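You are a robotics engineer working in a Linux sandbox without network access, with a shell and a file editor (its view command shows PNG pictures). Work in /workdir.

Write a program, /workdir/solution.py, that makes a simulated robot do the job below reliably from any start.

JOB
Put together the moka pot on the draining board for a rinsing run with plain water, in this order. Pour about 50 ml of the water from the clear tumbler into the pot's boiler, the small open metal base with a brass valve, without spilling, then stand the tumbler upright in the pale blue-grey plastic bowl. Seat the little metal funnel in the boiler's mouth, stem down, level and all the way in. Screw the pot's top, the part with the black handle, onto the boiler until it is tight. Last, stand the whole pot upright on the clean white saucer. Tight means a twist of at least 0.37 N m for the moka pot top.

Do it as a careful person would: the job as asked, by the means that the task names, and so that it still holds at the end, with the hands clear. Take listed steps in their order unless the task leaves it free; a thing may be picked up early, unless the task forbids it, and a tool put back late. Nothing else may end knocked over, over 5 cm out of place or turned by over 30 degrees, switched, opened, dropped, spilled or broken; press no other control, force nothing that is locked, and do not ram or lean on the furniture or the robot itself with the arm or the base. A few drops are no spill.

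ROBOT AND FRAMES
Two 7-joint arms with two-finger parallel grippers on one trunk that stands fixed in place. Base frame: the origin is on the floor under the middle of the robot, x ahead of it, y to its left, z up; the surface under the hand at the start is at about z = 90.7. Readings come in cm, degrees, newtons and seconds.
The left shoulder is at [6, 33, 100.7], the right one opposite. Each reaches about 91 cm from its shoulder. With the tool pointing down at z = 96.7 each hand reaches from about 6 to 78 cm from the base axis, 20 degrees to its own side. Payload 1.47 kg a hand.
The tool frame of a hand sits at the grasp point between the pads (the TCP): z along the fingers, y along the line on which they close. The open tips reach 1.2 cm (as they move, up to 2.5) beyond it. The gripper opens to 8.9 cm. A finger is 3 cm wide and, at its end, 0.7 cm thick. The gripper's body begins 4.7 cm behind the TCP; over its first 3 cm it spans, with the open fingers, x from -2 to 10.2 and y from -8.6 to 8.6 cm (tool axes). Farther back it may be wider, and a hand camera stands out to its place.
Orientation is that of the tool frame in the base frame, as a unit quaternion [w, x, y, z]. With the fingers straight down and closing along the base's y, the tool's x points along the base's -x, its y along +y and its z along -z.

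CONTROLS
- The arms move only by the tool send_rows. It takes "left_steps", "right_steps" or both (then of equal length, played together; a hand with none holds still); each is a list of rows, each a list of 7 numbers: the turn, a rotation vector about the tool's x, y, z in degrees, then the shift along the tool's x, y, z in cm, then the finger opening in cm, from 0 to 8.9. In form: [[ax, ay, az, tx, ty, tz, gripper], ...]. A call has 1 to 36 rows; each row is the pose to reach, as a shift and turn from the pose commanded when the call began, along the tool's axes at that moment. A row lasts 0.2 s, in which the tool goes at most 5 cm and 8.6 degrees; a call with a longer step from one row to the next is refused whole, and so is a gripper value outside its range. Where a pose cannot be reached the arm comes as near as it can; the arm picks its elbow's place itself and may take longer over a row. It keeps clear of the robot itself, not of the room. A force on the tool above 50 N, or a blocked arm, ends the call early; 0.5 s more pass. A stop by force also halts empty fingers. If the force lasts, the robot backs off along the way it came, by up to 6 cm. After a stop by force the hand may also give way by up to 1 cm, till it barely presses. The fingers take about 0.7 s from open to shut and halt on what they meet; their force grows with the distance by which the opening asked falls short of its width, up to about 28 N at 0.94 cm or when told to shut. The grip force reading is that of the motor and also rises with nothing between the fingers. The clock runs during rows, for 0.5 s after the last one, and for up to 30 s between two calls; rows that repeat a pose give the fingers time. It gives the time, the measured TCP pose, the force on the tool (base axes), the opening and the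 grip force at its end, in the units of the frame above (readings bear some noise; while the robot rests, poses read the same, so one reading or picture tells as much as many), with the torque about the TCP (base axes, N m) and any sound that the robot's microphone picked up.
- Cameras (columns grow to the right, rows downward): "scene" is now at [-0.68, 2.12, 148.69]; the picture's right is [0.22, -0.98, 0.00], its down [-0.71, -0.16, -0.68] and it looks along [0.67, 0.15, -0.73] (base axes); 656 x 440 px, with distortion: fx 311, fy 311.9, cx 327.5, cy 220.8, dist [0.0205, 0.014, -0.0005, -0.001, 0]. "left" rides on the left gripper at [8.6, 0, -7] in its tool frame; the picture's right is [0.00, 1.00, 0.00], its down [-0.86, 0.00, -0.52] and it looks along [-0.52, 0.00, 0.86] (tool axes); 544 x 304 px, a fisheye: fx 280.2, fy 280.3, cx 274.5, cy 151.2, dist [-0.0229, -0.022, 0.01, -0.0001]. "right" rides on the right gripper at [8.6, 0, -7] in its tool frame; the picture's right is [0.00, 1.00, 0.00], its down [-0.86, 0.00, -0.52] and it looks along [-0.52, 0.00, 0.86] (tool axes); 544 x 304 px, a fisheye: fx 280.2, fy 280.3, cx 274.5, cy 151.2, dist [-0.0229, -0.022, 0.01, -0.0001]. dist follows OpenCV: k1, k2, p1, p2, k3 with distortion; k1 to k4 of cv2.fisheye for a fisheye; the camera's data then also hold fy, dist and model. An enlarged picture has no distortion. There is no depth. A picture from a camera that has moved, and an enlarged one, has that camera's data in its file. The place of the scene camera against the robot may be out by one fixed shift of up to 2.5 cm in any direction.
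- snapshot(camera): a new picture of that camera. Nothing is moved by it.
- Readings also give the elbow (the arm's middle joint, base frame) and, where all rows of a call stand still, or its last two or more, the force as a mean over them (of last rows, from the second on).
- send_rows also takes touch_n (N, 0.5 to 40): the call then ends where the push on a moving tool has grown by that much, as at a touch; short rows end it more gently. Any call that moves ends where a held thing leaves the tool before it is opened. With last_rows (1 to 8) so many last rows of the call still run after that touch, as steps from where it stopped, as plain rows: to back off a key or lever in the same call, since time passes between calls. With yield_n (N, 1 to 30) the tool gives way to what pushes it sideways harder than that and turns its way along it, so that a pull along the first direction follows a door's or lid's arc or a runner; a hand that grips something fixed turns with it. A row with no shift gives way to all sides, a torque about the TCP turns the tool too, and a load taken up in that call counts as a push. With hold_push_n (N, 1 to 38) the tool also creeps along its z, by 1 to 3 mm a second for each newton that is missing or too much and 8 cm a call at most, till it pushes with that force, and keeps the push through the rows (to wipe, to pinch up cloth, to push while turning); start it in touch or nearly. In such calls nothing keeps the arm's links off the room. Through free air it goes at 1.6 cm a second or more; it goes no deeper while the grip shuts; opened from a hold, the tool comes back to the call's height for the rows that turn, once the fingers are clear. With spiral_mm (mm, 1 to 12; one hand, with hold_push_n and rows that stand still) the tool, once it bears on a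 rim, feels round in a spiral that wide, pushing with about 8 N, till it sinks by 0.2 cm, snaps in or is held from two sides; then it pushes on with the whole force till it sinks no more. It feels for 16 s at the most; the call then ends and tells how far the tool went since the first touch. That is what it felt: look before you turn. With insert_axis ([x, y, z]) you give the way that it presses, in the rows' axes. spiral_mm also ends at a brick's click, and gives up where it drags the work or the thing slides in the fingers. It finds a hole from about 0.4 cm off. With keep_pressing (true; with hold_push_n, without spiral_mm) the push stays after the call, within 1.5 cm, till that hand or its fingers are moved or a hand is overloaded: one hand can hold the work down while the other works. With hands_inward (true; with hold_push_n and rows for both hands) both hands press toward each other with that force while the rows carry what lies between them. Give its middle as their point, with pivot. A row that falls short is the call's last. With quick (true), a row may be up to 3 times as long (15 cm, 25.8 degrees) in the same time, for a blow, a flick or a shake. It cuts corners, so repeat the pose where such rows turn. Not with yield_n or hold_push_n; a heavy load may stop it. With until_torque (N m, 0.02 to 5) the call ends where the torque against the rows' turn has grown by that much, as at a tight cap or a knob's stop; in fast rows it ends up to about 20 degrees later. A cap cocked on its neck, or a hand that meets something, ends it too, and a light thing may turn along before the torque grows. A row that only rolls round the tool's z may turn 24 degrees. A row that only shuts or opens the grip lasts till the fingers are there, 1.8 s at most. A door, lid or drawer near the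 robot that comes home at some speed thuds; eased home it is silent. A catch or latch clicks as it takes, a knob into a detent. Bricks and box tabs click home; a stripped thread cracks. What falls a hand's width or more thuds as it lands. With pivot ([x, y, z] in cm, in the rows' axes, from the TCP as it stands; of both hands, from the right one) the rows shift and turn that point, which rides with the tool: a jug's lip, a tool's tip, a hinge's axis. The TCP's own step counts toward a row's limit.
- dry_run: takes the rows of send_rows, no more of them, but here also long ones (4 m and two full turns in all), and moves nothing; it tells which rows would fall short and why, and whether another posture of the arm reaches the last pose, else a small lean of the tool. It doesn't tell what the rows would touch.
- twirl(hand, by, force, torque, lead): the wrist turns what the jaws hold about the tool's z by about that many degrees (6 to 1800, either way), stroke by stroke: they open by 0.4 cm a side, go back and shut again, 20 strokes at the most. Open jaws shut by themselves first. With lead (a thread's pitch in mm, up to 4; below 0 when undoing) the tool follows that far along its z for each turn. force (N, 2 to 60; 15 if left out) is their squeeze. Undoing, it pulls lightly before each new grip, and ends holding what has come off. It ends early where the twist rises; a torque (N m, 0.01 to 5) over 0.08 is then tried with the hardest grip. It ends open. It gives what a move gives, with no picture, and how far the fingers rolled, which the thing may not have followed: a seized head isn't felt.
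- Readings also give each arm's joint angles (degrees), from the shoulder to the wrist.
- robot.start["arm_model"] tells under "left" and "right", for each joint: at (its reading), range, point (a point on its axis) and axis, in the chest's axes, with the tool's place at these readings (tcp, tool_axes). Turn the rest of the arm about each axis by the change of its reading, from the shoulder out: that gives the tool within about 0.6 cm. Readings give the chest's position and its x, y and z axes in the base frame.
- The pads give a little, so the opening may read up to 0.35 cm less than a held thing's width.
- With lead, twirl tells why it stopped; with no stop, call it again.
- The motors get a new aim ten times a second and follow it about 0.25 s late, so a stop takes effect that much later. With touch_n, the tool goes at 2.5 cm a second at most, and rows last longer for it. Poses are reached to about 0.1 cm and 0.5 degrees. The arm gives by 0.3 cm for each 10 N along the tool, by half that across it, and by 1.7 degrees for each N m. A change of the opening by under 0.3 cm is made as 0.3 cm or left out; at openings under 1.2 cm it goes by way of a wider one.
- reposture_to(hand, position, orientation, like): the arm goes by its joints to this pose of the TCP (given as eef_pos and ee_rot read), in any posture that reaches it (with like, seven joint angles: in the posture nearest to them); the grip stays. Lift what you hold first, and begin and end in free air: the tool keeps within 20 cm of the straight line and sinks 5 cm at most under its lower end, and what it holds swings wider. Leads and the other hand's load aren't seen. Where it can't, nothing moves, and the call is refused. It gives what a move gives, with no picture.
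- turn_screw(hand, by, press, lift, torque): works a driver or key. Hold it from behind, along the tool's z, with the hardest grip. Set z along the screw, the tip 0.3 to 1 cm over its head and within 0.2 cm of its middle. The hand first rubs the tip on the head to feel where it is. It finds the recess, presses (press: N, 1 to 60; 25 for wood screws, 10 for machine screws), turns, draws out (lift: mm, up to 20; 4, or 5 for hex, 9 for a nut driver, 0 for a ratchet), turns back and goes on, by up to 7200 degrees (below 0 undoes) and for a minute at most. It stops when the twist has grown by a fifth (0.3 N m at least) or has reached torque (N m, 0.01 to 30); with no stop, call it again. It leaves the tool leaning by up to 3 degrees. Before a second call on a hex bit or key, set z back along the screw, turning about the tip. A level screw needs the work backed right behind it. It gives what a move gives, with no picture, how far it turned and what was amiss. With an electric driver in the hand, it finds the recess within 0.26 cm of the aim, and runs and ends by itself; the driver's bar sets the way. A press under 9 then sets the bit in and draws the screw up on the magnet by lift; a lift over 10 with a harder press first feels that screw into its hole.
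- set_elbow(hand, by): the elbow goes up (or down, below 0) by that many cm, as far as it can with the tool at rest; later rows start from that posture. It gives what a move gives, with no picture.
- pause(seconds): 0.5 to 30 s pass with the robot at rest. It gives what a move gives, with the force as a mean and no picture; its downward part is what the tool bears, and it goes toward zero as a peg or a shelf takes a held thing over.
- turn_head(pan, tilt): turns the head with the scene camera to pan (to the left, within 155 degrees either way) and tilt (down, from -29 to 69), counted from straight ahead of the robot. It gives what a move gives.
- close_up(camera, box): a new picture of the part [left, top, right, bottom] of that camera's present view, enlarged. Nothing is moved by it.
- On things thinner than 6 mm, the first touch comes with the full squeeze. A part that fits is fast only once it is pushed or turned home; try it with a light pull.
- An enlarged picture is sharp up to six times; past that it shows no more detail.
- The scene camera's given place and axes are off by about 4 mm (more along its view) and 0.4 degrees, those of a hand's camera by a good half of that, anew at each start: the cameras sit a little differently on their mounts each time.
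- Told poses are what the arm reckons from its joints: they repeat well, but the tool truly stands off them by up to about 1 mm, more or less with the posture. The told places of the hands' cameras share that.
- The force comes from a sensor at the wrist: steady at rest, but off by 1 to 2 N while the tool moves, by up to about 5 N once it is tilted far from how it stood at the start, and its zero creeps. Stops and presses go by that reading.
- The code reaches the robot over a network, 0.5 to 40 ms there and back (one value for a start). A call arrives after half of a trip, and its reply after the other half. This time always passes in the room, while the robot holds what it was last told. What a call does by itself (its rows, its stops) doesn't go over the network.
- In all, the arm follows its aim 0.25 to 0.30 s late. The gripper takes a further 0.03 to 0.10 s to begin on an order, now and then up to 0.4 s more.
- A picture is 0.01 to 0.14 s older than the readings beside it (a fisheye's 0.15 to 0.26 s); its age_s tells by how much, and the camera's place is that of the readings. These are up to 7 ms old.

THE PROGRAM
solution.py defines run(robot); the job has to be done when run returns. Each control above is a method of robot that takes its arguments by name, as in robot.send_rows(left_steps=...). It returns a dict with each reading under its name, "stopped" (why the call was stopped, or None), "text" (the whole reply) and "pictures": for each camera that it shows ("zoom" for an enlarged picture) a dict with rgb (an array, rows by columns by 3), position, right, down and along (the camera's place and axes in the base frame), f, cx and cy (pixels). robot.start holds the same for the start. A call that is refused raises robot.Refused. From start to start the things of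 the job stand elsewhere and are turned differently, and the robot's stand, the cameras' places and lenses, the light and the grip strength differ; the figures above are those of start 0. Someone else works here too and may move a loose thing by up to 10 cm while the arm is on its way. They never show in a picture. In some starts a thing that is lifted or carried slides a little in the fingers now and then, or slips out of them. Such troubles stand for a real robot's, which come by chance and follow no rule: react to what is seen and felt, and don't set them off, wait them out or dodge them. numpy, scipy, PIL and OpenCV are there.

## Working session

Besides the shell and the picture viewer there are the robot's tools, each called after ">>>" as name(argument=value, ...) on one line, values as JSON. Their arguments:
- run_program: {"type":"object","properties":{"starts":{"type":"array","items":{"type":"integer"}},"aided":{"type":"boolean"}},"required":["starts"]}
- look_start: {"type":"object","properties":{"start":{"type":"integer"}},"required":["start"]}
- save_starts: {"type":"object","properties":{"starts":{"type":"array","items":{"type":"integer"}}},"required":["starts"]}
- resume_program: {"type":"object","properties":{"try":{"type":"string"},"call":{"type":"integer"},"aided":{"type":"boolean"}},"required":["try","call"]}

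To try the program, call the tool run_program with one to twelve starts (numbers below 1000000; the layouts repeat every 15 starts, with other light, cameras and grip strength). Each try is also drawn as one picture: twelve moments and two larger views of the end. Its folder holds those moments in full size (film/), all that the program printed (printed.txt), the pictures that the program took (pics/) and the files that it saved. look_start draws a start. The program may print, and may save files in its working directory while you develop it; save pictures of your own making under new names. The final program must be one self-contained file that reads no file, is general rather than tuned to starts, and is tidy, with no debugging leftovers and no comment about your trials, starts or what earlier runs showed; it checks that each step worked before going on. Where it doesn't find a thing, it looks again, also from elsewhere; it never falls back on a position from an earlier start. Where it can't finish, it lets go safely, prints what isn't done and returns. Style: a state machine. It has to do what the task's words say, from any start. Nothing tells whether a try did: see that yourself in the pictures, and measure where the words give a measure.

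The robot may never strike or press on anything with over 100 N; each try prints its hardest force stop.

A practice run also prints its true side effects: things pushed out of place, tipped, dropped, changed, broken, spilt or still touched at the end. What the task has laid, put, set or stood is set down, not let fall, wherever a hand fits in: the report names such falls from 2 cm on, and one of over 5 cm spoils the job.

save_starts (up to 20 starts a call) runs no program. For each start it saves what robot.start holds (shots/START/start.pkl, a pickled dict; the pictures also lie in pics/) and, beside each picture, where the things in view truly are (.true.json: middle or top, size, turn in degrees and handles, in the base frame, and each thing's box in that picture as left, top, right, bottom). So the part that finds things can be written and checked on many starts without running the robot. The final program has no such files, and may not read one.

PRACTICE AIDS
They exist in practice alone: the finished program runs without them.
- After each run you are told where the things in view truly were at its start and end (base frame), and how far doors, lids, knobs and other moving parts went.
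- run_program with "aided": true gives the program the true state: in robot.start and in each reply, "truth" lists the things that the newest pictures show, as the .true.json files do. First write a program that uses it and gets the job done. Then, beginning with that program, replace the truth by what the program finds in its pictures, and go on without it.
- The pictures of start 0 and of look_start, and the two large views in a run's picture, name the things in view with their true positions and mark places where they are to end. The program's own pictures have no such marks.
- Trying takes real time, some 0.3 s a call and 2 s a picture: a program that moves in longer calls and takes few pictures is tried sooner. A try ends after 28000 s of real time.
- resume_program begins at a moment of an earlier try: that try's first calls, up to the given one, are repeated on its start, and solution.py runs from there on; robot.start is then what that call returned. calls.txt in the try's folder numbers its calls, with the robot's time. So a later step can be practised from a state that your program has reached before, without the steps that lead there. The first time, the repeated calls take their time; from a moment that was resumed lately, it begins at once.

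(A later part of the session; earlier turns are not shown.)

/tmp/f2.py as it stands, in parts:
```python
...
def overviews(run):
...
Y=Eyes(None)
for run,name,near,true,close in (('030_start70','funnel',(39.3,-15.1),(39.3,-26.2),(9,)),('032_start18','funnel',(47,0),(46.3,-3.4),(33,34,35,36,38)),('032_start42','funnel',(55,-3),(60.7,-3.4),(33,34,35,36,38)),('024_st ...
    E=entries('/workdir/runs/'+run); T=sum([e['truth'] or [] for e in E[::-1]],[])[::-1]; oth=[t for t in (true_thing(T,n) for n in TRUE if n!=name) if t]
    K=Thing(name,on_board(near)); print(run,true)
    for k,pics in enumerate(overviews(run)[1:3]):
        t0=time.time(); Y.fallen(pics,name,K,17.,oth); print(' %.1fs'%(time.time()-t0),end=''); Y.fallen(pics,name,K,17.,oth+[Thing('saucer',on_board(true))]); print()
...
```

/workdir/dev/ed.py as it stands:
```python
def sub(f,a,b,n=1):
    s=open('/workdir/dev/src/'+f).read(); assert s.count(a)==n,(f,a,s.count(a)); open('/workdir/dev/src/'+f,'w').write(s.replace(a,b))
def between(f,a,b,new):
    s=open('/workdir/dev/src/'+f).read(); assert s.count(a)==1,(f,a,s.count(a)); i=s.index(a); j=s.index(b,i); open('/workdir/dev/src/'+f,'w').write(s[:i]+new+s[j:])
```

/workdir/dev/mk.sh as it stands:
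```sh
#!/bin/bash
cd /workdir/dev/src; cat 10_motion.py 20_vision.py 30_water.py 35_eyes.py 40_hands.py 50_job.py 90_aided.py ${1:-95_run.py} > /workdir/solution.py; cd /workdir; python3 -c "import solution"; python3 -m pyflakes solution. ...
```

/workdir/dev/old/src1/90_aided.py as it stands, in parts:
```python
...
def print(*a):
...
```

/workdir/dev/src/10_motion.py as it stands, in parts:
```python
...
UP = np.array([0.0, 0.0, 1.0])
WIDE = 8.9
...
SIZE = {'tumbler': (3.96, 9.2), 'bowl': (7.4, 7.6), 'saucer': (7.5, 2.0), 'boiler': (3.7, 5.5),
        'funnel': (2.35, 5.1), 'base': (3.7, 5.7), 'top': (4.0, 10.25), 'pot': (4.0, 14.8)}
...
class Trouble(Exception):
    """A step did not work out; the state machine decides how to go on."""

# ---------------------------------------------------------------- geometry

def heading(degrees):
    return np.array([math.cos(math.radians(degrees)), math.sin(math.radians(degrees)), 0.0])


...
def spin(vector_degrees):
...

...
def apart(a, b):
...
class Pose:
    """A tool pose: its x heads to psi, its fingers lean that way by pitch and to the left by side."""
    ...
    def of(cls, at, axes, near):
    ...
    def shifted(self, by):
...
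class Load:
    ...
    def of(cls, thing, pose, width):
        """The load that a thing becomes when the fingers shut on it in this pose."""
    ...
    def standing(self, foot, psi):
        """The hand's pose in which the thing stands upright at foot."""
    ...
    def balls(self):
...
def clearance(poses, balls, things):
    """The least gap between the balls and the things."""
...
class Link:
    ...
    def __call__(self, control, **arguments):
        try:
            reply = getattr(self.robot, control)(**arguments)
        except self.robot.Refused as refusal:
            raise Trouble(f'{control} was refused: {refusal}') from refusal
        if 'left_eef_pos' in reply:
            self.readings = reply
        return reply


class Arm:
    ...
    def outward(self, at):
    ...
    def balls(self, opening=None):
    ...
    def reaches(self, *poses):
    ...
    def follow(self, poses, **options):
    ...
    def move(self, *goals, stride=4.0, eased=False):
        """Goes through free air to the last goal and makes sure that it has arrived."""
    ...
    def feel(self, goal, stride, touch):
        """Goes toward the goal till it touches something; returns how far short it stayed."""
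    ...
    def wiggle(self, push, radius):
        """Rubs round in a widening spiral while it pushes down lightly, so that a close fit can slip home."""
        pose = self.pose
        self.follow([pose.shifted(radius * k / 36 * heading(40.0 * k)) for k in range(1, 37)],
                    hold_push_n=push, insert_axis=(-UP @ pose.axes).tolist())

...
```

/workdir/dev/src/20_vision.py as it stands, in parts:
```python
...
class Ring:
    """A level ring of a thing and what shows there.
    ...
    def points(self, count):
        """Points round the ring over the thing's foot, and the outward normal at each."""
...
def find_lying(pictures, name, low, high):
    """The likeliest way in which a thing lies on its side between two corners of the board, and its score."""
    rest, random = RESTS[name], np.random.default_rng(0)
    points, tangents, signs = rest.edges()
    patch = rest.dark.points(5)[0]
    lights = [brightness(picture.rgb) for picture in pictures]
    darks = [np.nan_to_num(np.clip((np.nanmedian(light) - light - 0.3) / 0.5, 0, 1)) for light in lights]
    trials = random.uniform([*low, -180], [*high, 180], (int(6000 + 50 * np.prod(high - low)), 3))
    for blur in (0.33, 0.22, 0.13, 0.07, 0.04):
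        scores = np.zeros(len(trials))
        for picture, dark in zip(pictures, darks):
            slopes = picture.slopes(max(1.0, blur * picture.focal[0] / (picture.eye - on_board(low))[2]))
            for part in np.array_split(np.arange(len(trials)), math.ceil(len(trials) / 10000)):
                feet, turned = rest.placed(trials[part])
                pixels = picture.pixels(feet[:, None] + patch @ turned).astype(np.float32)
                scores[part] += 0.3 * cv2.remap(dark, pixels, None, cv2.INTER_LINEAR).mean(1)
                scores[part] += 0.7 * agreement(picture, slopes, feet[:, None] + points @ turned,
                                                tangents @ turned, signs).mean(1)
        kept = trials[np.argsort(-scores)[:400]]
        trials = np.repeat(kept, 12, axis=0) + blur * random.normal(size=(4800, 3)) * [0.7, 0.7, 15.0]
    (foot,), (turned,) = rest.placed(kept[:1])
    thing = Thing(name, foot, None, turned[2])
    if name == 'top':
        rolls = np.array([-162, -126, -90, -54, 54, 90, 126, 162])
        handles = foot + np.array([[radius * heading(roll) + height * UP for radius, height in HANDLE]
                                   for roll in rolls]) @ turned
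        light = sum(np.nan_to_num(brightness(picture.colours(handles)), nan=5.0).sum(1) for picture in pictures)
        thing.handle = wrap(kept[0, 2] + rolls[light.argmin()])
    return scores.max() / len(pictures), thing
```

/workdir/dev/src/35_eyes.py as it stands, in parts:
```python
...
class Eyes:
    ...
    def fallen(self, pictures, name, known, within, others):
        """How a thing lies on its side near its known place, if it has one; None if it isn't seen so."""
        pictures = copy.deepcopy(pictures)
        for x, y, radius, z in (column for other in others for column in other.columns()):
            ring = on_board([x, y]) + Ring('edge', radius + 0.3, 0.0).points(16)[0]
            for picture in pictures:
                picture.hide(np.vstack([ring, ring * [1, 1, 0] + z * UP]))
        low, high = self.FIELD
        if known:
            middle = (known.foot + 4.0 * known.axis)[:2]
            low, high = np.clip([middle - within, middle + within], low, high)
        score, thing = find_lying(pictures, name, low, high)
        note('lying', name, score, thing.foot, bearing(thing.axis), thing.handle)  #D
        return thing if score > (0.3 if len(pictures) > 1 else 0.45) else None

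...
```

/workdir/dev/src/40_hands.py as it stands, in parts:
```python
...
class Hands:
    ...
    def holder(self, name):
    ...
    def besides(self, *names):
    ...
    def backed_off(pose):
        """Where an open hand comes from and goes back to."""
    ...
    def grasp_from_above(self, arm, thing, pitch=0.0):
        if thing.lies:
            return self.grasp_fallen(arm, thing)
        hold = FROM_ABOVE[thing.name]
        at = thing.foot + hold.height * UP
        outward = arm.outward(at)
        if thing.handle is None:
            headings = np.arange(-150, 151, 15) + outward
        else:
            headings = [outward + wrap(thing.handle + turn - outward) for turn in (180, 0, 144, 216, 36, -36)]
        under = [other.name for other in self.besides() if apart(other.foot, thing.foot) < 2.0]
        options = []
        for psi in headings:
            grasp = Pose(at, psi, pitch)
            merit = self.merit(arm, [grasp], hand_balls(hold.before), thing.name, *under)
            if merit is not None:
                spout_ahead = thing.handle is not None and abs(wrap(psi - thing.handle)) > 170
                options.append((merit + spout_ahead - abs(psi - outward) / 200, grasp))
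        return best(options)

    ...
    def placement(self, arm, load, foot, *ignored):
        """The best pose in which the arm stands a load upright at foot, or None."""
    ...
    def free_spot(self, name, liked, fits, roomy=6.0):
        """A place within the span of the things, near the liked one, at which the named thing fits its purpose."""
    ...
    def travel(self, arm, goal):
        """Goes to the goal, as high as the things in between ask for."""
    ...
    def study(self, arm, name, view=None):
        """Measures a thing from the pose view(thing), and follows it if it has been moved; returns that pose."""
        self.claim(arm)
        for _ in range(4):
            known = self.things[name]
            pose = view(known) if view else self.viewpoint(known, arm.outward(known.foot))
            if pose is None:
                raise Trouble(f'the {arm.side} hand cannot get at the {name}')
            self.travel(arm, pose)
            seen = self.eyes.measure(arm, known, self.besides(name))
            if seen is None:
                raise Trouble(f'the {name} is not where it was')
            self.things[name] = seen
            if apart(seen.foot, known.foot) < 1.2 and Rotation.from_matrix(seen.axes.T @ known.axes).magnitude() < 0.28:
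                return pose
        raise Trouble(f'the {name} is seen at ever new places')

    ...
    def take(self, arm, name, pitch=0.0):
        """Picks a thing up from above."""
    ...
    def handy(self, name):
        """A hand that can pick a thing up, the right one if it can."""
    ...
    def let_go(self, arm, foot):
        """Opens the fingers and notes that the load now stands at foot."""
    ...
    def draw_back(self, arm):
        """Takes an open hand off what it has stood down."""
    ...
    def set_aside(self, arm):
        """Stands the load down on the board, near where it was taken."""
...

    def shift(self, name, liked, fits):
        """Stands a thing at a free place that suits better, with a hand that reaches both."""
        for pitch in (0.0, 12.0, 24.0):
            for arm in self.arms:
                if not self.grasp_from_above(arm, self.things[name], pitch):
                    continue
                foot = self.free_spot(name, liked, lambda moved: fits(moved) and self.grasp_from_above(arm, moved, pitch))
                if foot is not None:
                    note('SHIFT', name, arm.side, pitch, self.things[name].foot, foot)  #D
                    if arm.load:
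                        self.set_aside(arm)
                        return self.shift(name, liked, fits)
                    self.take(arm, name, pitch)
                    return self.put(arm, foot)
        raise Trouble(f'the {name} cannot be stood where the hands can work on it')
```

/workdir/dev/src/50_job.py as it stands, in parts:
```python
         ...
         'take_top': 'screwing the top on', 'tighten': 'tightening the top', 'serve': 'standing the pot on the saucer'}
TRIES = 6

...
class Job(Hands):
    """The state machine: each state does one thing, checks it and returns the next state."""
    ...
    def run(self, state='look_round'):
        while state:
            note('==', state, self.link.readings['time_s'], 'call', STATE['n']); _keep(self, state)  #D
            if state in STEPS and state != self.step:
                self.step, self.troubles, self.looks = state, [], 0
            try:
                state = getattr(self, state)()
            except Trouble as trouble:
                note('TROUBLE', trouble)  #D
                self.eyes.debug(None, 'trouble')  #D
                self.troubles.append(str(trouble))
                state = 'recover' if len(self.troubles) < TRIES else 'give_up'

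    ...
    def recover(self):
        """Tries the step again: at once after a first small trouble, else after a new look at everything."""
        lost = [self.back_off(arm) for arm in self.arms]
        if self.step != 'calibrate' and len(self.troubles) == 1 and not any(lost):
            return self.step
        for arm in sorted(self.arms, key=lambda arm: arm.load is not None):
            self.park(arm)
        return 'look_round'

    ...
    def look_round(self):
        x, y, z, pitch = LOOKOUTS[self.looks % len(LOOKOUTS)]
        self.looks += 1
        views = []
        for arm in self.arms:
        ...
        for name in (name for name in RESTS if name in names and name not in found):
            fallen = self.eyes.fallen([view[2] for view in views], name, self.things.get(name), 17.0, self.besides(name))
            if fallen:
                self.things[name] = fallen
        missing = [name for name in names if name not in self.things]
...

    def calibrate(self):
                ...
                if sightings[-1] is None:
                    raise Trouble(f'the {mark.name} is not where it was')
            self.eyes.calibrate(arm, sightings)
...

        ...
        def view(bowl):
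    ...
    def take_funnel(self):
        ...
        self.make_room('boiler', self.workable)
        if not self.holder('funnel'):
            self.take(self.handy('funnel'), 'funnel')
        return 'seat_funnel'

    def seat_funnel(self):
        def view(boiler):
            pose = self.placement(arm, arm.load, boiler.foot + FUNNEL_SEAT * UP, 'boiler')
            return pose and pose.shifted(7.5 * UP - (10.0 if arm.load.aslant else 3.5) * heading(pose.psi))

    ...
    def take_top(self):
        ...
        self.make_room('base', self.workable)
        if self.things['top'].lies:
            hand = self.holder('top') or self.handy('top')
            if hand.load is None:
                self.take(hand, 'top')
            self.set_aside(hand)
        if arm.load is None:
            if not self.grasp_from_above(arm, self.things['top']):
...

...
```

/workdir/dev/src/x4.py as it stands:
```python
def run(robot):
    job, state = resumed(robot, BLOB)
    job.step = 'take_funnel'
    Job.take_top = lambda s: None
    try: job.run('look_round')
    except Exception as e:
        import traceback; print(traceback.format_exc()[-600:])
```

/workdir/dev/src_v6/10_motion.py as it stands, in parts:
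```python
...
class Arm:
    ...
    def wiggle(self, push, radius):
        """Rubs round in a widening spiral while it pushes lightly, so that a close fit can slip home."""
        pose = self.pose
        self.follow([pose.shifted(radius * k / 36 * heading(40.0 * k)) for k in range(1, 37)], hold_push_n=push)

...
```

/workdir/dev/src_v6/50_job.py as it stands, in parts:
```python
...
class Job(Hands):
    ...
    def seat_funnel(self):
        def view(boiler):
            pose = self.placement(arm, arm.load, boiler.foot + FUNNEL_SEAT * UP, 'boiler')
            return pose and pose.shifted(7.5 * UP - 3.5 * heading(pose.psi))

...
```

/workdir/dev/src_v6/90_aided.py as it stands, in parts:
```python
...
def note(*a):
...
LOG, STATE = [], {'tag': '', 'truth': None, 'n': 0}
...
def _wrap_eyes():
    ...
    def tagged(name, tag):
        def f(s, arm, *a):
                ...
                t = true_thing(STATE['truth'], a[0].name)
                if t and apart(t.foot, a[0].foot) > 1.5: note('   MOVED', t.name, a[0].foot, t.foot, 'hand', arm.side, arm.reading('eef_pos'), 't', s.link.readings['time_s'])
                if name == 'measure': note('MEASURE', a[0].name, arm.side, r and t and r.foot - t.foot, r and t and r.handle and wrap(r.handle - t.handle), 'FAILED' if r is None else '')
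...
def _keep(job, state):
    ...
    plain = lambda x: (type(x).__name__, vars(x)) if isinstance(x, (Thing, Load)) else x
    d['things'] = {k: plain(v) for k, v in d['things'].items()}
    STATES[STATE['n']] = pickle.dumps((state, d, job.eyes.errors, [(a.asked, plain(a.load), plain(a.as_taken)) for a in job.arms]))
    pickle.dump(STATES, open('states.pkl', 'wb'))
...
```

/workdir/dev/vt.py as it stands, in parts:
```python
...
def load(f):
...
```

```bash
cd /workdir/dev; python3 - <<'E'
from ed import *
sub('20_vision.py','''    patch = rest.dark.points(5)[0]
''','''    around = Ring('dark', 0.5 * SIZE[name][1] + 2.0, 0.0).points(10)[0][:, ::-1] + 0.6 * SIZE[name][1] * UP
    patch, weights = np.vstack([rest.dark.points(5)[0], around]), np.repeat([0.06, -0.05], [5, 10])
''')
sub('20_vision.py',"scores[part] += 0.3 * cv2.remap(dark, pixels, None, cv2.INTER_LINEAR).mean(1)","scores[part] += cv2.remap(dark, pixels, None, cv2.INTER_LINEAR) @ weights")
s=open('/tmp/f2.py').read()
s=s.replace("('032_start42','funnel',(55,-3),","('034_start42','funnel',(60.7,-6),(60.7,-3.4),()),('032_start42','funnel',(60.7,-6),").replace("overviews(run)[1:3]","overviews(run)[run[:3]!='034':5]")
open('/tmp/f2.py','w').write(s)
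E
python3 /tmp/f2.py | sed 's/lying funnel//g; s/None//g'
```

```text
030_start70 (39.3, -26.2)
    0.52 [ 39.29 -28.36  91.09] 92.63  1.7s    0.22 [ 38.92 -11.54  90.97] 169.2 
    0.43 [ 37.88 -28.04  91.09] 81.06  1.5s    0.2 [42.01  1.67 90.87] -6.73 
    0.5 [ 39.33 -28.16  91.09] 90.88  1.6s    0.21 [38.45  1.84 90.87] -179.45 
    0.51 [ 39.44 -28.39  91.09] 95.95  1.6s    0.21 [38.92 -9.69 90.95] 166.44 
    0.51 [ 39.5  -28.4   91.09] 96.73  whole
    0.51 [ 39.45 -28.11  91.09] 96.19     0.27 [ 46.71 -14.92  90.99] -87.55  close
032_start18 (46.3, -3.4)
    0.51 [46.85 -1.06 90.89] -98.49  1.9s    0.23 [38.64  1.55 90.87] -178.56 
    0.51 [46.83 -1.05 90.89] -98.42  whole
    0.83 [46.56 -1.13 90.89] -97.41     0.3 [35.84 -8.27 90.94] 179.65  close
    0.87 [46.65 -1.1  90.89] -99.27     0.25 [40.94 -8.23 90.94] 177.58  close
    0.22 [38.62 -8.98 90.95] -172.88     0.22 [38.62 -9.02 90.95] -173.1  close
    0.83 [46.74 -1.15 90.89] -98.97     0.25 [38.54 -0.25 90.88] 175.02  close
    0.83 [46.63 -1.12 90.89] -98.15     0.3 [38.4   5.76 90.84] 175.01  close
034_start42 (60.7, -3.4)
    0.38 [61.04 -1.17 90.89] -88.4  1.8s    0.24 [ 68.2  -24.03  91.06] 30.89 
    0.44 [60.95 -0.96 90.89] -82.68  1.7s    0.3 [ 70.93 -25.61  91.07] 44.36 
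    0.43 [60.78 -1.   90.89] -81.84  1.6s    0.27 [ 70.78 -25.08  91.07] 43.33 
    0.38 [60.51 -1.25 90.89] -83.24  1.6s    0.21 [ 78.67 -14.11  90.99] -138.63 
    0.44 [60.97 -0.93 90.89] -82.59  1.9s    0.24 [ 70.83 -25.59  91.07] 48.93 
    0.44 [60.98 -0.92 90.89] -82.77  whole
032_start42 (60.7, -3.4)
    0.42 [61.22 -1.02 90.89] -88.9  1.9s    0.24 [ 68.63 -24.59  91.06] 40.95 
    0.47 [ 34.41 -20.58  91.03] -179.27  whole
    0.82 [60.76 -1.08 90.89] -88.32     0.44 [ 67.2  -20.3   91.03] 5.25  close
    0.87 [60.75 -1.02 90.89] -88.92     0.41 [ 67.59 -21.81  91.04] 14.89  close
    0.18 [ 44.74 -16.55  91.  ] -40.48     0.18 [ 44.73 -16.56  91.  ] -40.52  close
    0.84 [60.66 -1.11 90.89] -87.49     0.16 [60.92  6.64 90.83] 177.2  close
    0.83 [60.58 -1.13 90.89] -86.48     0.4 [ 76.76 -14.49  90.99] -124.58  close
024_start51 (49.3, -8.1)
   lying top 0.56 [52.82 -9.26 93.39] 146.41 -159.59 1.8s   lying top 0.2 [ 65.95 -25.7   93.51] 35.8 -54.2
   lying top 0.49 [52.89 -9.07 93.39] 146.52 -87.48 1.8s   lying top 0.24 [71.66 -9.86 93.39] -73.47 -19.47
   lying top 0.49 [52.86 -9.03 93.39] 146.55 -51.45 whole
   lying top 0.59 [52.79 -8.84 93.39] 148.06 -13.94   lying top 0.33 [ 65.49 -19.88  93.47] 12.24 174.24 close
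```

```bash
cd /workdir/dev; python3 - <<'E'
from ed import *
sub('35_eyes.py',"(0.3 if len(pictures) > 1 else 0.45)","(0.32 if len(pictures) > 1 else 0.5)")
sub('50_job.py',"            fallen = self.eyes.fallen([view[2] for view in views], name, self.things.get(name), 17.0, self.besides(name))\n","""            fallen = self.eyes.fallen([view[2] for view in views], name, self.things.get(name),
                                      11.0 + 5.0 * self.looks, self.besides(name))
""")
E
bash rs.sh 032_start42 157 x4.py
```

```text
(no output)
```

>>> resume_program(try="032_start42", call=157, aided=true)

```text
start 42: the program ran to its end; ended at 454 s after 172 calls; force stops 0; side effects: none; picture: runs/035_start42/film.png
truly, at the start (base frame, cm): tumbler middle [42.2, 30.9, 95.0], turned -177.0 degrees; moka pot boiler middle [51.5, 8.3, 93.3], turned -118.0 degrees; moka pot funnel middle [49.4, -4.1, 93.1], turned -114.0 degrees; moka boiler top [51.6, 8.3, 90.9], turned -118.0 degrees; saucer middle [53.2, -25.6, 91.7], turned 41.0 degrees; moka pot lid middle [58.2, -6.9, 98.3], turned to -0.0 degrees (shut 0.0, open 110.0); moka pot top middle [58.2, -8.2, 94.1], turned -90.0 degrees
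truly, at the end (base frame, cm): tumbler middle [42.2, 30.9, 95.0], turned -177.0 degrees; moka pot boiler middle [52.8, 8.2, 93.3], turned -103.0 degrees; suds bowl top [69.5, 30.7, 90.8], turned -47.0 degrees; moka pot funnel middle [52.8, 8.2, 93.7], turned 146.0 degrees; moka boiler top [52.8, 8.2, 90.9], turned -103.0 degrees; saucer middle [53.2, -25.6, 91.7], turned 41.0 degrees; moka pot lid middle [42.3, -5.9, 98.3], turned to -0.0 degrees (shut 0.0, open 110.0); moka pot top middle [42.5, -7.1, 94.1], turned -80.0 degrees; small plastic bowl middle [69.5, 30.7, 94.1], turned -47.0 degrees; tenth curtain ring middle [28.2, 51.7, 83.8], slid to -0.0 (shut 0.0, open 39.7); eleventh curtain ring middle [28.2, 43.5, 83.7], slid to -0.0 (shut 0.0, open 47.1); ninth curtain ring middle [28.2, 57.4, 83.8], slid to 0.0 (shut 0.0, open 34.8); dishwasher start key middle [30.4, 8.7, 73.5], slid to -0.0 (shut 0.0, open 0.2); mesh basket middle [77.2, -20.9, 98.3], turned -90.0 degrees; twelfth curtain ring middle [28.2, 38.9, 83.7], slid to 0.0 (shut 0.0, open 50.9); eighth curtain ring middle [28.2, 63.4, 83.9], slid to -0.0 (shut 0.0, open 29.5)
truly, parts that move: moka pot lid turns from 0 (shut) to 110 (open) degrees: -0 at the start, -0 to -0 on the way, -0 at the end; tenth curtain ring slides from 0 (shut) to 397 (open) mm: -0 at the start, -0 to -0 on the way, -0 at the end; eleventh curtain ring slides from 0 (shut) to 471 (open) mm: -0 at the start, -0 to -0 on the way, -0 at the end; ninth curtain ring slides from 0 (shut) to 348 (open) mm: 0 at the start, 0 to 0 on the way, 0 at the end; twelfth curtain ring slides from 0 (shut) to 509 (open) mm: 0 at the start, 0 to 0 on the way, 0 at the end; eighth curtain ring slides from 0 (shut) to 295 (open) mm: -0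 at the start, -0 to -0 on the way, -0 at the end; thirteenth curtain ring slides from 0 (shut) to 552 (open) mm: -0 at the start, -0 to -0 on the way, -0 at the end; seventh curtain ring slides from 0 (shut) to 252 (open) mm: -0 at the start, -0 to -0 on the way, -0 at the end
```

```bash
cd /workdir/dev; grep -v "^survey" ../runs/035*/notes.txt | cut -c1-170 | head -50
```

```text
== look_round 195.50 call 0
lying funnel 0.39 [61.07 -1.17 90.89] -89.06 None
== take_funnel 211.30 call 19
lying funnel 0.64 [60.73 -1.09 90.89] -88.47 None
   MOVED funnel [61.07 -1.17 90.89] [60.70 -3.40 89.58] hand right [61.10 -2.10 100.85] t 229.60
MEASURE funnel right [0.03 2.31 1.31] None 
lying funnel 0.64 [61.04 -1.18 90.89] -92.33 None
   MOVED funnel [60.73 -1.09 90.89] [60.70 -3.40 89.58] hand right [60.84 -6.23 99.59] t 232.20
HAND lifted funnel [0.03 0.10 -0.07] tilt 62 expected 62 w 4.76 t 239.30 call 39
== seat_funnel 252.70 call 42
spot boiler 0.72 [-0.20 0.52]
fit boiler 0.96 [0.25 -0.45 -0.02]
MEASURE boiler right [0.13 0.02 -0.04] None 
held funnel q [0.70 0.68] low [-0.01 0.08 0.01] turn [-0.68 -0.60 1.29]
HAND hover funnel [0.03 0.11 -0.05] tilt 1 expected 0 w 4.76 t 268.00 call 56
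  poke [-0.03 -0.03 1.68] 4.76
  poke [0.25 -0.04 1.77] 4.76
  poke [0.49 -0.01 1.81] 4.76
funnel down [0.96 0.02 1.90]
TROUBLE the funnel does not go into the boiler's mouth
== recover 296.10 call 65
== take_funnel 298.90 call 67
== seat_funnel 298.90 call 67
spot boiler 0.74 [0.40 0.40]
fit boiler 0.95 [0.13 -0.34 -0.12]
MEASURE boiler right [0.07 -0.00 -0.04] None 
held funnel q [0.64 0.63] low [-0.03 0.01 -0.03] turn [-0.60 -1.12 1.14]
HAND hover funnel [0.03 0.14 -0.12] tilt 1 expected 0 w 4.76 t 308.80 call 78
  poke [0.04 0.07 1.65] 4.76
  poke [0.17 0.06 1.71] 4.76
  poke [0.53 0.04 1.81] 4.76
funnel down [1.00 0.03 1.95]
TROUBLE the funnel does not go into the boiler's mouth
== recover 338.10 call 88
held funnel q [0.71 0.70] low [0.07 -0.05 0.08] turn [-0.47 0.72 0.88]
HAND hover funnel [-0.02 -0.00 -0.04] tilt 1 expected 0 w 4.76 t 349.20 call 98
lower funnel 0.01
== look_round 363.20 call 105
== take_funnel 383.80 call 125
spot funnel 0.94 [0.04 0.04]
fit funnel 0.94 [-0.18 0.12 0.01]
MEASURE funnel right [0.03 -0.03 0.01] None 
outline funnel 0.77
HAND lifted funnel [0.05 -0.06 0.00] tilt 1 expected 0 w 4.48 t 408.30 call 141
== seat_funnel 408.30 call 141
spot boiler 0.84 [-0.08 0.16]
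fit boiler 0.93 [0.30 -0.20 -0.06]
MEASURE boiler right [0.12 -0.07 -0.02] None 
held funnel q [0.40 0.43] low [0.03 0.16 0.13] turn [0.44 -1.33 -0.01]
HAND hover funnel [-0.06 0.06 0.15] tilt 1 expected 0 w 4.48 t 418.80 call 153
```

```bash
cd /workdir/dev; python3 - <<'E'
from ed import *
sub('10_motion.py','''        self.follow([pose.shifted(radius * k / 36 * heading(40.0 * k)) for k in range(1, 37)],
                    hold_push_n=push, insert_axis=(-UP @ pose.axes).tolist())''','''        self.follow([pose.shifted(radius * k / 36 * heading(40.0 * k)) for k in range(1, 37)], hold_push_n=push)''')
sub('10_motion.py','''while it pushes down lightly,''','''while it pushes lightly,''')
sub('10_motion.py','''

# ---------------------------------------------------------------- geometry''','''

class Lost(Trouble):
    """A thing is not to be seen where it was."""


# ---------------------------------------------------------------- geometry''')
sub('50_job.py',"(10.0 if arm.load.aslant else 3.5) * heading(pose.psi))","3.5 * heading(pose.psi))")
sub('50_job.py','''        if self.things['top'].lies:
            hand = self.holder('top') or self.handy('top')
            if hand.load is None:
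                self.take(hand, 'top')
            self.set_aside(hand)
''','''        self.stand_up('top')
''')
sub('50_job.py','''        if not self.holder('funnel'):
            self.take(''','''        self.stand_up('funnel')
        if not self.holder('funnel'):
            self.take(''')
sub('40_hands.py','''        if thing.lies:
            self.travel(arm, Pose(arm.pose.at + 12.0 * UP, arm.outward(grasp.at) - arm.sign * 50.0))
''','')
sub('40_hands.py','''    def shift(self, name, liked, fits):''','''    def stand_up(self, name):
        """Sets a thing upright if it has fallen over."""
        if self.things[name].lies:
            arm = self.holder(name) or self.handy(name)
            if arm.load is None:
                self.take(arm, name)
                self.travel(arm, Pose(arm.pose.at + 12.0 * UP, arm.outward(arm.pose.at) - arm.sign * 50.0))
            self.set_aside(arm)

    def shift(self, name, liked, fits):''')
sub('40_hands.py',"raise Trouble(f'the {name} is not where it was')","raise Lost(f'the {name} is not where it was')")
sub('50_job.py',"raise Trouble(f'the {mark.name} is not where it was')","raise Lost(f'the {mark.name} is not where it was')")
sub('50_job.py',"self.troubles.append(str(trouble))","self.troubles.append(trouble)")
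sub('50_job.py',"TRIES = 6","TRIES = 8")
sub('50_job.py',"if self.step != 'calibrate' and len(self.troubles) == 1 and not any(lost):","if self.step != 'calibrate' and len(self.troubles) == 1 and not any([*lost, isinstance(self.troubles[0], Lost)]):")
sub('90_aided.py',"    d['things'] = {k: plain(v) for k, v in d['things'].items()}\n","    d['things'] = {k: plain(v) for k, v in d['things'].items()}; d['troubles'] = [str(t) for t in d['troubles']]\n")
sub('90_aided.py',"if t and apart(t.foot, a[0].foot) > 1.5:","if t and not a[0].lies and apart(t.foot, a[0].foot) > 1.5:")
E
cat > src/x3.py <<'E'


def topple(job, name, rng):
    arm = job.handy(name)
    job.take(arm, name)
    foot = job.free_spot(name, (rng.uniform(40, 58), rng.uniform(-15, 15)), lambda m: job.placement(arm, arm.load, m.foot), 7.0 if name == 'top' else 5.0)
    psi = job.placement(arm, arm.load, foot).psi
    if name == 'top':
        for _ in range(300):
            psi = arm.outward(foot) + rng.uniform(-90, 90)
            tilted = Pose(foot + 4.2 * UP, psi, 64.0)
            if arm.reaches(tilted) and clearance([tilted, job.backed_off(tilted)], arm.balls(WIDE), job.besides()) > 0.5: break
        pose = tilted.shifted(8 * UP)
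        job.travel(arm, replace(pose, pitch=0.0)); arm.move(pose, stride=1.5)
        arm.feel(tilted, 0.3, 3.0)
        job.let_go(arm, foot); job.draw_back(arm)
        return
    pose = arm.load.standing(foot + 1.5 * UP, psi)
    job.travel(arm, pose)
    arm.move(Pose.of(pose.at, spin(15 * heading(rng.uniform(0, 360))) @ pose.axes, psi), stride=1.5)
    job.let_go(arm, foot)
    arm.move(pose.shifted(12 * UP), stride=2.0)


def run(robot):
    try: go(robot)
    except Exception as e:
        import traceback; print(traceback.format_exc()[-500:])


def go(robot):
    job = STATE['job'] = Job(robot)
    job.look_round(); job.calibrate()
    rng = np.random.default_rng(int(abs(robot.start['left_eef_pos'][0] * 1000)))
    for name in ('funnel', 'top', 'funnel', 'top'):
        def test(s): s.stand_up(name); s.study(s.handy(name), name); note('UP', name, len(s.troubles))
        Job.test = test
        try: topple(job, name, rng)
        except Trouble as e: note('TROUBLE in topple', e)
        job.step, job.troubles, job.looks = 'test', [Lost()], 0
        note('TOPPLED', name, STATE['n'])
        job.run('recover')
E
bash mk.sh x3.py
```

```text
(no output)
```

>>> run_program(starts=[18,20,27,44], aided=true)

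```text
start 18: the program ran to its end; ended at 451 s after 352 calls; force stops 0; side effects: none; picture: runs/036_start18/film.png
truly, at the start (base frame, cm): tumbler middle [46.5, 27.2, 95.0], turned 168.0 degrees; moka pot boiler middle [42.3, 5.7, 93.3], turned 52.0 degrees; moka pot funnel middle [36.6, 18.7, 93.0], turned -149.0 degrees; moka boiler top [42.3, 5.7, 90.9], turned 52.0 degrees; saucer middle [44.6, -20.9, 91.7], turned -177.0 degrees; moka pot lid middle [56.0, 1.0, 98.2], turned to -0.0 degrees (shut 0.0, open 110.0); moka pot top middle [56.0, -0.3, 94.0], turned -90.0 degrees; thirteenth curtain ring middle [23.2, 33.8, 83.7], slid to -0.0 (shut 0.0, open 55.2); twelfth curtain ring middle [23.2, 38.9, 83.7], slid to 0.0 (shut 0.0, open 50.9); eleventh curtain ring middle [23.2, 43.5, 83.7], slid to -0.0 (shut 0.0, open 47.1)
truly, at the end (base frame, cm): tumbler middle [46.5, 27.2, 95.0], turned 168.0 degrees; moka pot boiler middle [42.3, 5.7, 93.3], turned 52.0 degrees; moka pot funnel middle [51.3, -15.7, 92.2], turned -124.0 degrees; moka boiler top [42.3, 5.7, 90.9], turned 52.0 degrees; saucer middle [44.6, -20.9, 91.7], turned -177.0 degrees; tenth curtain ring middle [23.2, 51.7, 83.8], slid to -0.0 (shut 0.0, open 39.7); eleventh curtain ring middle [23.2, 43.5, 83.7], slid to -0.0 (shut 0.0, open 47.1); ninth curtain ring middle [23.2, 57.4, 83.8], slid to 0.0 (shut 0.0, open 34.8); mug middle [56.5, -66.5, 96.7], turned -55.0 degrees; worn scouring pad middle [57.2, -53.5, 92.6]; twelfth curtain ring middle [23.2, 38.9, 83.7], slid to 0.0 (shut 0.0, open 50.9); eighth curtain ring middle [23.2, 63.4, 83.9], slid to -0.0 (shut 0.0, open 29.5); seventh curtain ring middle [23.2, 68.6, 83.9], slid to -0.0 (shut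 0.0, open 25.2)
truly, parts that move: moka pot lid turns from 0 (shut) to 110 (open) degrees: -0 at the start, -0 to -0 on the way, -0 at the end; thirteenth curtain ring slides from 0 (shut) to 552 (open) mm: -0 at the start, -0 to -0 on the way, -0 at the end; twelfth curtain ring slides from 0 (shut) to 509 (open) mm: 0 at the start, 0 to 0 on the way, 0 at the end; eleventh curtain ring slides from 0 (shut) to 471 (open) mm: -0 at the start, -0 to -0 on the way, -0 at the end; tenth curtain ring slides from 0 (shut) to 397 (open) mm: -0 at the start, -0 to -0 on the way, -0 at the end; ninth curtain ring slides from 0 (shut) to 348 (open) mm: 0 at the start, 0 to 0 on the way, 0 at the end; eighth curtain ring slides from 0 (shut) to 295 (open) mm: -0 at the start, -0 to -0 on the way, -0 at the end; seventh curtain ring slides from 0 (shut) to 252 (open) mm: -0 at the start, -0 to -0 on the way, -0 at the end
Traceback (most recent call last):
  File "solution.py", line 1866, in run
    try: go(robot)
         ~~^^^^^^^
  File "solution.py", line 1882, in go
    job.run('recover')
    ~~~~~~~^^^^^^^^^^^
  File "solution.py", line 1339, in run
    state = getattr(self, state)()
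  File "solution.py", line 1382, in give_up
    left = list(STEPS.values())[list(STEPS).index(self.step):]
                                ~~~~~~~~~~~~~~~~~^^^^^^^^^^^
ValueError: 'test' is not in list

start 20: the program ran to its end; ended at 624 s after 466 calls; force stops 0; side effects: moka top tipped; picture: runs/036_start20/film.png
truly, at the start (base frame, cm): tumbler middle [56.9, 40.2, 94.9], turned -109.0 degrees; moka pot boiler middle [42.5, 10.5, 93.3], turned -14.0 degrees; moka pot funnel middle [43.1, 0.9, 93.1], turned 27.0 degrees; moka boiler top [42.5, 10.6, 90.9], turned -14.0 degrees; saucer middle [57.8, -20.0, 91.7], turned -139.0 degrees; moka pot lid middle [58.2, -1.9, 98.3], turned to -0.0 degrees (shut 0.0, open 110.0); moka pot top middle [58.2, -3.2, 94.1], turned -90.0 degrees; thirteenth curtain ring middle [28.2, 38.8, 83.7], slid to -0.0 (shut 0.0, open 55.2); small plastic bowl middle [68.7, 21.4, 94.2], turned 12.0 degrees
truly, at the end (base frame, cm): tumbler middle [56.9, 40.2, 94.9], turned -109.0 degrees; moka pot boiler middle [42.5, 10.5, 93.3], turned -14.0 degrees; moka pot funnel middle [47.9, -11.9, 93.2], turned -176.0 degrees; moka boiler top [42.5, 10.6, 90.9], turned -14.0 degrees; saucer middle [57.8, -20.0, 91.7], turned -139.0 degrees; eleventh curtain ring middle [28.2, 48.5, 83.7], slid to -0.0 (shut 0.0, open 47.1); twelfth curtain ring middle [28.2, 43.9, 83.7], slid to 0.0 (shut 0.0, open 50.9); tenth curtain ring middle [28.2, 56.7, 83.8], slid to -0.0 (shut 0.0, open 39.7); thirteenth curtain ring middle [28.2, 38.8, 83.7], slid to -0.0 (shut 0.0, open 55.2); ninth curtain ring middle [28.2, 62.4, 83.8], slid to 0.0 (shut 0.0, open 34.8); mug middle [61.5, -61.5, 96.7], turned -55.0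 degrees; eighth curtain ring middle [28.2, 68.4, 83.9], slid to -0.0 (shut 0.0, open 29.5); worn scouring pad middle [62.2, -48.5, 92.6]; seventh curtain ring middle [28.2, 73.6, 83.9], slid to -0.0 (shut 0.0, open 25.2)
truly, parts that move: moka pot lid turns from 0 (shut) to 110 (open) degrees: -0 at the start, -0 to -0 on the way, 0 at the end; thirteenth curtain ring slides from 0 (shut) to 552 (open) mm: -0 at the start, -0 to -0 on the way, -0 at the end; eleventh curtain ring slides from 0 (shut) to 471 (open) mm: -0 at the start, -0 to -0 on the way, -0 at the end; twelfth curtain ring slides from 0 (shut) to 509 (open) mm: 0 at the start, 0 to 0 on the way, 0 at the end; tenth curtain ring slides from 0 (shut) to 397 (open) mm: -0 at the start, -0 to -0 on the way, -0 at the end; ninth curtain ring slides from 0 (shut) to 348 (open) mm: 0 at the start, 0 to 0 on the way, 0 at the end; eighth curtain ring slides from 0 (shut) to 295 (open) mm: -0 at the start, -0 to -0 on the way, -0 at the end; seventh curtain ring slides from 0 (shut) to 252 (open) mm: -0 at the start, -0 to -0 on the way, -0 at the end
Traceback (most recent call last):
  File "solution.py", line 1866, in run
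    try: go(robot)
         ~~^^^^^^^
  File "solution.py", line 1882, in go
    job.run('recover')
    ~~~~~~~^^^^^^^^^^^
  File "solution.py", line 1339, in run
    state = getattr(self, state)()
  File "solution.py", line 1382, in give_up
    left = list(STEPS.values())[list(STEPS).index(self.step):]
                                ~~~~~~~~~~~~~~~~~^^^^^^^^^^^
ValueError: 'test' is not in list

start 27: the program ran to its end; ended at 569 s after 436 calls; force stops 0; side effects: moka top tipped; picture: runs/036_start27/film.png
truly, at the start (base frame, cm): tumbler middle [42.2, 30.9, 95.0], turned -177.0 degrees; moka pot boiler middle [51.5, 8.3, 93.3], turned -118.0 degrees; moka pot funnel middle [49.4, -4.1, 93.1], turned -114.0 degrees; moka boiler top [51.6, 8.3, 90.9], turned -118.0 degrees; saucer middle [53.2, -25.6, 91.7], turned 41.0 degrees; moka pot lid middle [58.2, -6.9, 98.3], turned to -0.0 degrees (shut 0.0, open 110.0); moka pot top middle [58.2, -8.2, 94.1], turned -90.0 degrees
truly, at the end (base frame, cm): tumbler middle [42.2, 30.9, 95.0], turned -177.0 degrees; moka pot boiler middle [51.5, 8.3, 93.3], turned -118.0 degrees; moka pot funnel middle [44.4, 19.3, 93.0], turned 18.0 degrees; moka boiler top [51.6, 8.3, 90.9], turned -118.0 degrees; saucer middle [53.2, -25.6, 91.7], turned 41.0 degrees; tenth curtain ring middle [28.2, 51.7, 83.8], slid to -0.0 (shut 0.0, open 39.7); eleventh curtain ring middle [28.2, 43.5, 83.7], slid to -0.0 (shut 0.0, open 47.1); ninth curtain ring middle [28.2, 57.4, 83.8], slid to 0.0 (shut 0.0, open 34.8); twelfth curtain ring middle [28.2, 38.9, 83.7], slid to 0.0 (shut 0.0, open 50.9); eighth curtain ring middle [28.2, 63.4, 83.9], slid to -0.0 (shut 0.0, open 29.5); thirteenth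 curtain ring middle [28.2, 33.8, 83.7], slid to -0.0 (shut 0.0, open 55.2); seventh curtain ring middle [28.2, 68.6, 83.9], slid to -0.0 (shut 0.0, open 25.2); mug middle [61.5, -66.5, 96.7], turned -55.0 degrees; worn scouring pad middle [62.2, -53.5, 92.6]
truly, parts that move: moka pot lid turns from 0 (shut) to 110 (open) degrees: -0 at the start, -0 to 0.6 on the way, 0.6 at the end; tenth curtain ring slides from 0 (shut) to 397 (open) mm: -0 at the start, -0 to -0 on the way, -0 at the end; eleventh curtain ring slides from 0 (shut) to 471 (open) mm: -0 at the start, -0 to -0 on the way, -0 at the end; ninth curtain ring slides from 0 (shut) to 348 (open) mm: 0 at the start, 0 to 0 on the way, 0 at the end; twelfth curtain ring slides from 0 (shut) to 509 (open) mm: 0 at the start, 0 to 0 on the way, 0 at the end; eighth curtain ring slides from 0 (shut) to 295 (open) mm: -0 at the start, -0 to -0 on the way, -0 at the end; thirteenth curtain ring slides from 0 (shut) to 552 (open) mm: -0 at the start, -0 to -0 on the way, -0 at the end; seventh curtain ring slides from 0 (shut) to 252 (open) mm: -0 at the start, -0 to -0 on the way, -0 at the end
Traceback (most recent call last):
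  File "solution.py", line 1866, in run
    try: go(robot)
         ~~^^^^^^^
  File "solution.py", line 1882, in go
    job.run('recover')
    ~~~~~~~^^^^^^^^^^^
  File "solution.py", line 1339, in run
    state = getattr(self, state)()
  File "solution.py", line 1382, in give_up
    left = list(STEPS.values())[list(STEPS).index(self.step):]
                                ~~~~~~~~~~~~~~~~~^^^^^^^^^^^
ValueError: 'test' is not in list

start 44: the program ran to its end; ended at 476 s after 371 calls; force stops 0; side effects: none; picture: runs/036_start44/film.png
truly, at the start (base frame, cm): tumbler middle [45.7, 26.8, 95.0], turned -52.0 degrees; moka pot boiler middle [50.2, -14.3, 93.4], turned -88.0 degrees; moka pot funnel middle [53.0, 10.6, 93.0], turned -22.0 degrees; moka boiler top [50.3, -14.3, 91.0], turned -88.0 degrees; saucer middle [51.9, -29.6, 91.7], turned 126.0 degrees; moka pot lid middle [61.0, -6.6, 98.3], turned to -0.0 degrees (shut 0.0, open 110.0); moka pot top middle [61.0, -7.9, 94.0], turned -90.0 degrees
truly, at the end (base frame, cm): tumbler middle [45.7, 26.8, 95.0], turned -52.0 degrees; moka pot boiler middle [50.2, -14.3, 93.4], turned -88.0 degrees; moka pot funnel middle [41.0, -5.1, 93.1], turned -88.0 degrees; moka boiler top [50.3, -14.3, 91.0], turned -88.0 degrees; saucer middle [51.9, -29.6, 91.7], turned 126.0 degrees; tenth curtain ring middle [28.2, 46.7, 83.8], slid to -0.0 (shut 0.0, open 39.7); eleventh curtain ring middle [28.2, 38.5, 83.7], slid to -0.0 (shut 0.0, open 47.1); twelfth curtain ring middle [28.2, 33.9, 83.7], slid to 0.0 (shut 0.0, open 50.9); thirteenth curtain ring middle [28.2, 28.8, 83.7], slid to -0.0 (shut 0.0, open 55.2); worn scouring pad middle [62.2, -58.5, 92.6]
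truly, parts that move: moka pot lid turns from 0 (shut) to 110 (open) degrees: -0 at the start, -0 to -0 on the way, -0 at the end; ninth curtain ring slides from 0 (shut) to 348 (open) mm: 0 at the start, 0 to 0 on the way, 0 at the end; tenth curtain ring slides from 0 (shut) to 397 (open) mm: -0 at the start, -0 to -0 on the way, -0 at the end; eighth curtain ring slides from 0 (shut) to 295 (open) mm: -0 at the start, -0 to -0 on the way, -0 at the end; eleventh curtain ring slides from 0 (shut) to 471 (open) mm: -0 at the start, -0 to -0 on the way, -0 at the end; seventh curtain ring slides from 0 (shut) to 252 (open) mm: -0 at the start, -0 to -0 on the way, -0 at the end; twelfth curtain ring slides from 0 (shut) to 509 (open) mm: 0 at the start, 0 to 0 on the way, 0 at the end; sixth curtain ring slides from 0 (shut) to 199 (open) mm: 0 at the start, 0 to 0 on the way, 0 at the end
Traceback (most recent call last):
  File "solution.py", line 1866, in run
    try: go(robot)
         ~~^^^^^^^
  File "solution.py", line 1882, in go
    job.run('recover')
    ~~~~~~~^^^^^^^^^^^
  File "solution.py", line 1339, in run
    state = getattr(self, state)()
  File "solution.py", line 1382, in give_up
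    left = list(STEPS.values())[list(STEPS).index(self.step):]
                                ~~~~~~~~~~~~~~~~~^^^^^^^^^^^
ValueError: 'test' is not in list
```

```bash
cd /workdir/runs; for r in 036_*; do echo "--- $r"; grep "TOPPLED\|^UP\|TROUBLE\|^lying\|HAND hover\|^lower\|   !" $r/notes.txt | cut -c1-110; done
```

```text
--- 036_start18
   ! 94.70 send_rows stopped in row 21 (right hand): the held thing left the tool; the commanded pose is now t
TROUBLE in topple the funnel slipped out of the fingers
TOPPLED funnel 65
lying funnel 0.60 [50.97 -17.63 91.01] 78.36 None
lying funnel 0.58 [50.64 -17.70 91.01] 75.50 None
lying funnel 0.48 [50.08 -16.55 91.00] 58.40 None
TROUBLE the funnel has been moved
lying funnel 0.56 [51.14 -17.74 91.01] 81.61 None
lying funnel 0.58 [50.68 -17.75 91.01] 76.39 None
lying funnel 0.46 [49.79 -16.20 91.00] 50.58 None
TROUBLE the funnel has been moved
lying funnel 0.60 [51.01 -17.65 91.01] 79.33 None
lying funnel 0.60 [50.98 -17.78 91.01] 80.60 None
lying funnel 0.48 [49.86 -16.20 91.00] 50.97 None
TROUBLE the funnel has been moved
lying funnel 0.59 [51.47 -17.73 91.01] 85.24 None
lying funnel 0.60 [50.65 -17.72 91.01] 75.35 None
lying funnel 0.48 [49.86 -16.34 91.00] 52.16 None
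TROUBLE the funnel has been moved
lying funnel 0.56 [51.15 -17.76 91.01] 82.23 None
lying funnel 0.57 [50.65 -17.72 91.01] 75.76 None
lying funnel 0.46 [50.05 -16.70 91.01] 59.93 None
TROUBLE the funnel has been moved
lying funnel 0.59 [51.11 -17.68 91.01] 80.46 None
lying funnel 0.59 [50.66 -17.69 91.01] 75.41 None
lying funnel 0.45 [49.86 -16.30 91.00] 51.96 None
TROUBLE the funnel has been moved
lying funnel 0.60 [50.99 -17.65 91.01] 78.68 None
lying funnel 0.58 [50.70 -17.71 91.01] 75.85 None
lying funnel 0.47 [50.72 -17.73 91.01] 76.78 None
TROUBLE the funnel has been moved
--- 036_start20
TROUBLE in topple the funnel has been moved
TOPPLED funnel 57
lying funnel 0.73 [48.84 -12.02 90.97] 169.41 None
lying funnel 0.77 [48.81 -12.00 90.97] 170.86 None
lying funnel 0.53 [48.30 -10.18 90.96] -162.40 None
TROUBLE the funnel has been moved
lying funnel 0.74 [48.93 -12.05 90.97] 168.65 None
lying funnel 0.73 [48.81 -11.99 90.97] 171.16 None
lying funnel 0.50 [48.75 -12.30 90.97] 166.72 None
HAND hover funnel [-0.08 -0.01 -0.13] tilt 1 expected 0 w 4.46 t 206.20 call 152
lower funnel 0.04
UP funnel 2
TOPPLED top 189
lying top 0.42 [60.82 2.88 93.30] 128.87 -105.13
lying top 0.57 [60.67 1.37 93.31] 130.08 -31.92
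TROUBLE the right hand cannot get at the top
lying top 0.43 [61.12 2.87 93.30] 137.16 83.16
lying top 0.56 [62.13 2.12 93.30] 137.50 -168.50
TROUBLE the right hand cannot get at the top
lying top 0.46 [61.41 2.82 93.30] 126.50 -107.50
lying top 0.54 [61.43 2.15 93.30] 136.65 -169.35
TROUBLE the right hand cannot get at the top
lying top 0.44 [61.18 2.91 93.30] 131.94 -102.06
lying top 0.56 [61.43 1.37 93.31] 134.05 -27.95
TROUBLE the right hand cannot get at the top
lying top 0.41 [60.94 2.34 93.30] 129.92 75.92
lying top 0.59 [61.44 1.42 93.31] 135.08 -170.92
TROUBLE the right hand cannot get at the top
lying top 0.44 [61.43 2.80 93.30] 126.49 -107.51
lying top 0.53 [61.51 1.89 93.31] 133.24 -172.76
TROUBLE the right hand cannot get at the top
lying top 0.41 [37.69 41.03 93.01] 176.34 -21.66
lying top 0.43 [39.43 42.05 93.00] 99.81 9.81
TROUBLE the top is not where it was
--- 036_start27
TOPPLED funnel 70
lying funnel 0.73 [44.53 19.19 90.74] -40.34 None
lying funnel 0.75 [44.15 19.27 90.74] -39.82 None
lying funnel 0.65 [44.10 19.19 90.74] -38.19 None
HAND hover funnel [-0.06 0.07 -0.13] tilt 2 expected 0 w 4.44 t 184.80 call 135
lower funnel -0.01
UP funnel 1
TOPPLED top 172
lying top 0.34 [38.02 -13.87 93.42] -146.41 87.59
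lying top 0.45 [46.34 -9.41 93.39] 160.07 106.07
TROUBLE the top is not where it was
lying top 0.35 [46.45 -2.32 93.34] 173.66 -132.34
lying top 0.56 [49.00 -4.15 93.35] 174.11 120.11
lying top 0.59 [48.50 -3.58 93.35] 175.60 -130.40
lying top 0.57 [48.64 -3.00 93.34] 178.85 -127.15
lying top 0.39 [48.40 1.40 93.31] -146.29 -92.29
TROUBLE the top has been moved
lying top 0.37 [36.42 13.50 93.22] -133.44 172.56
lying top 0.46 [38.81 5.88 93.28] -80.42 117.58
TROUBLE the top is not where it was
lying top 0.39 [37.88 41.57 93.01] 177.33 -20.67
TROUBLE no hand can get at the top
lying top 0.34 [31.65 27.85 93.11] 98.05 -171.95
lying top 0.39 [35.83 35.39 93.05] 178.69 -127.31
TROUBLE the top is not where it was
lying top 0.41 [37.60 35.97 93.05] 179.59 17.59
TROUBLE no hand can get at the top
lying top 0.40 [37.92 44.28 92.99] -179.01 18.99
lying top 0.46 [39.24 41.81 93.01] 84.82 -77.18
TROUBLE the top is not where it was
--- 036_start44
TOPPLED funnel 73
lying funnel 0.37 [34.28 4.46 90.85] -176.94 None
lying funnel 0.28 [31.37 6.40 90.83] 1.14 None
TROUBLE the funnel is not where it was
lying funnel 0.34 [34.39 24.77 90.69] -164.47 None
lying funnel 0.27 [31.53 13.98 90.78] -5.91 None
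TROUBLE the funnel is not where it was
lying funnel 0.35 [55.83 46.61 90.53] -119.35 None
lying funnel 0.51 [51.14 48.49 90.52] -113.99 None
lying funnel 0.50 [50.60 48.33 90.52] -138.84 None
TROUBLE the funnel is not where it was
lying funnel 0.37 [57.49 49.17 90.51] -117.95 None
lying funnel 0.51 [52.11 49.93 90.51] -113.06 None
lying funnel 0.52 [45.64 49.63 90.51] -51.60 None
lying funnel 0.52 [46.65 49.28 90.51] -33.99 None
lying funnel 0.48 [48.58 49.93 90.51] -41.92 None
TROUBLE the funnel is not where it was
lying funnel 0.49 [34.18 39.79 90.58] -162.91 None
TROUBLE no hand can get at the funnel
lying funnel 0.36 [56.03 46.39 90.53] -121.22 None
lying funnel 0.51 [51.50 48.45 90.52] -118.12 None
lying funnel 0.51 [45.99 49.53 90.51] -68.29 None
lying funnel 0.53 [50.56 49.81 90.51] -116.47 None
lying funnel 0.52 [45.27 50.18 90.50] -63.96 None
TROUBLE the funnel is seen at ever new places
lying funnel 0.35 [57.63 49.21 90.51] -119.61 None
lying funnel 0.52 [52.41 49.91 90.51] -116.93 None
lying funnel 0.52 [50.71 49.52 90.51] -134.05 None
lying funnel 0.53 [44.92 51.21 90.50] -77.33 None
lying funnel 0.51 [46.77 50.84 90.50] -76.35 None
TROUBLE the funnel is seen at ever new places
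```

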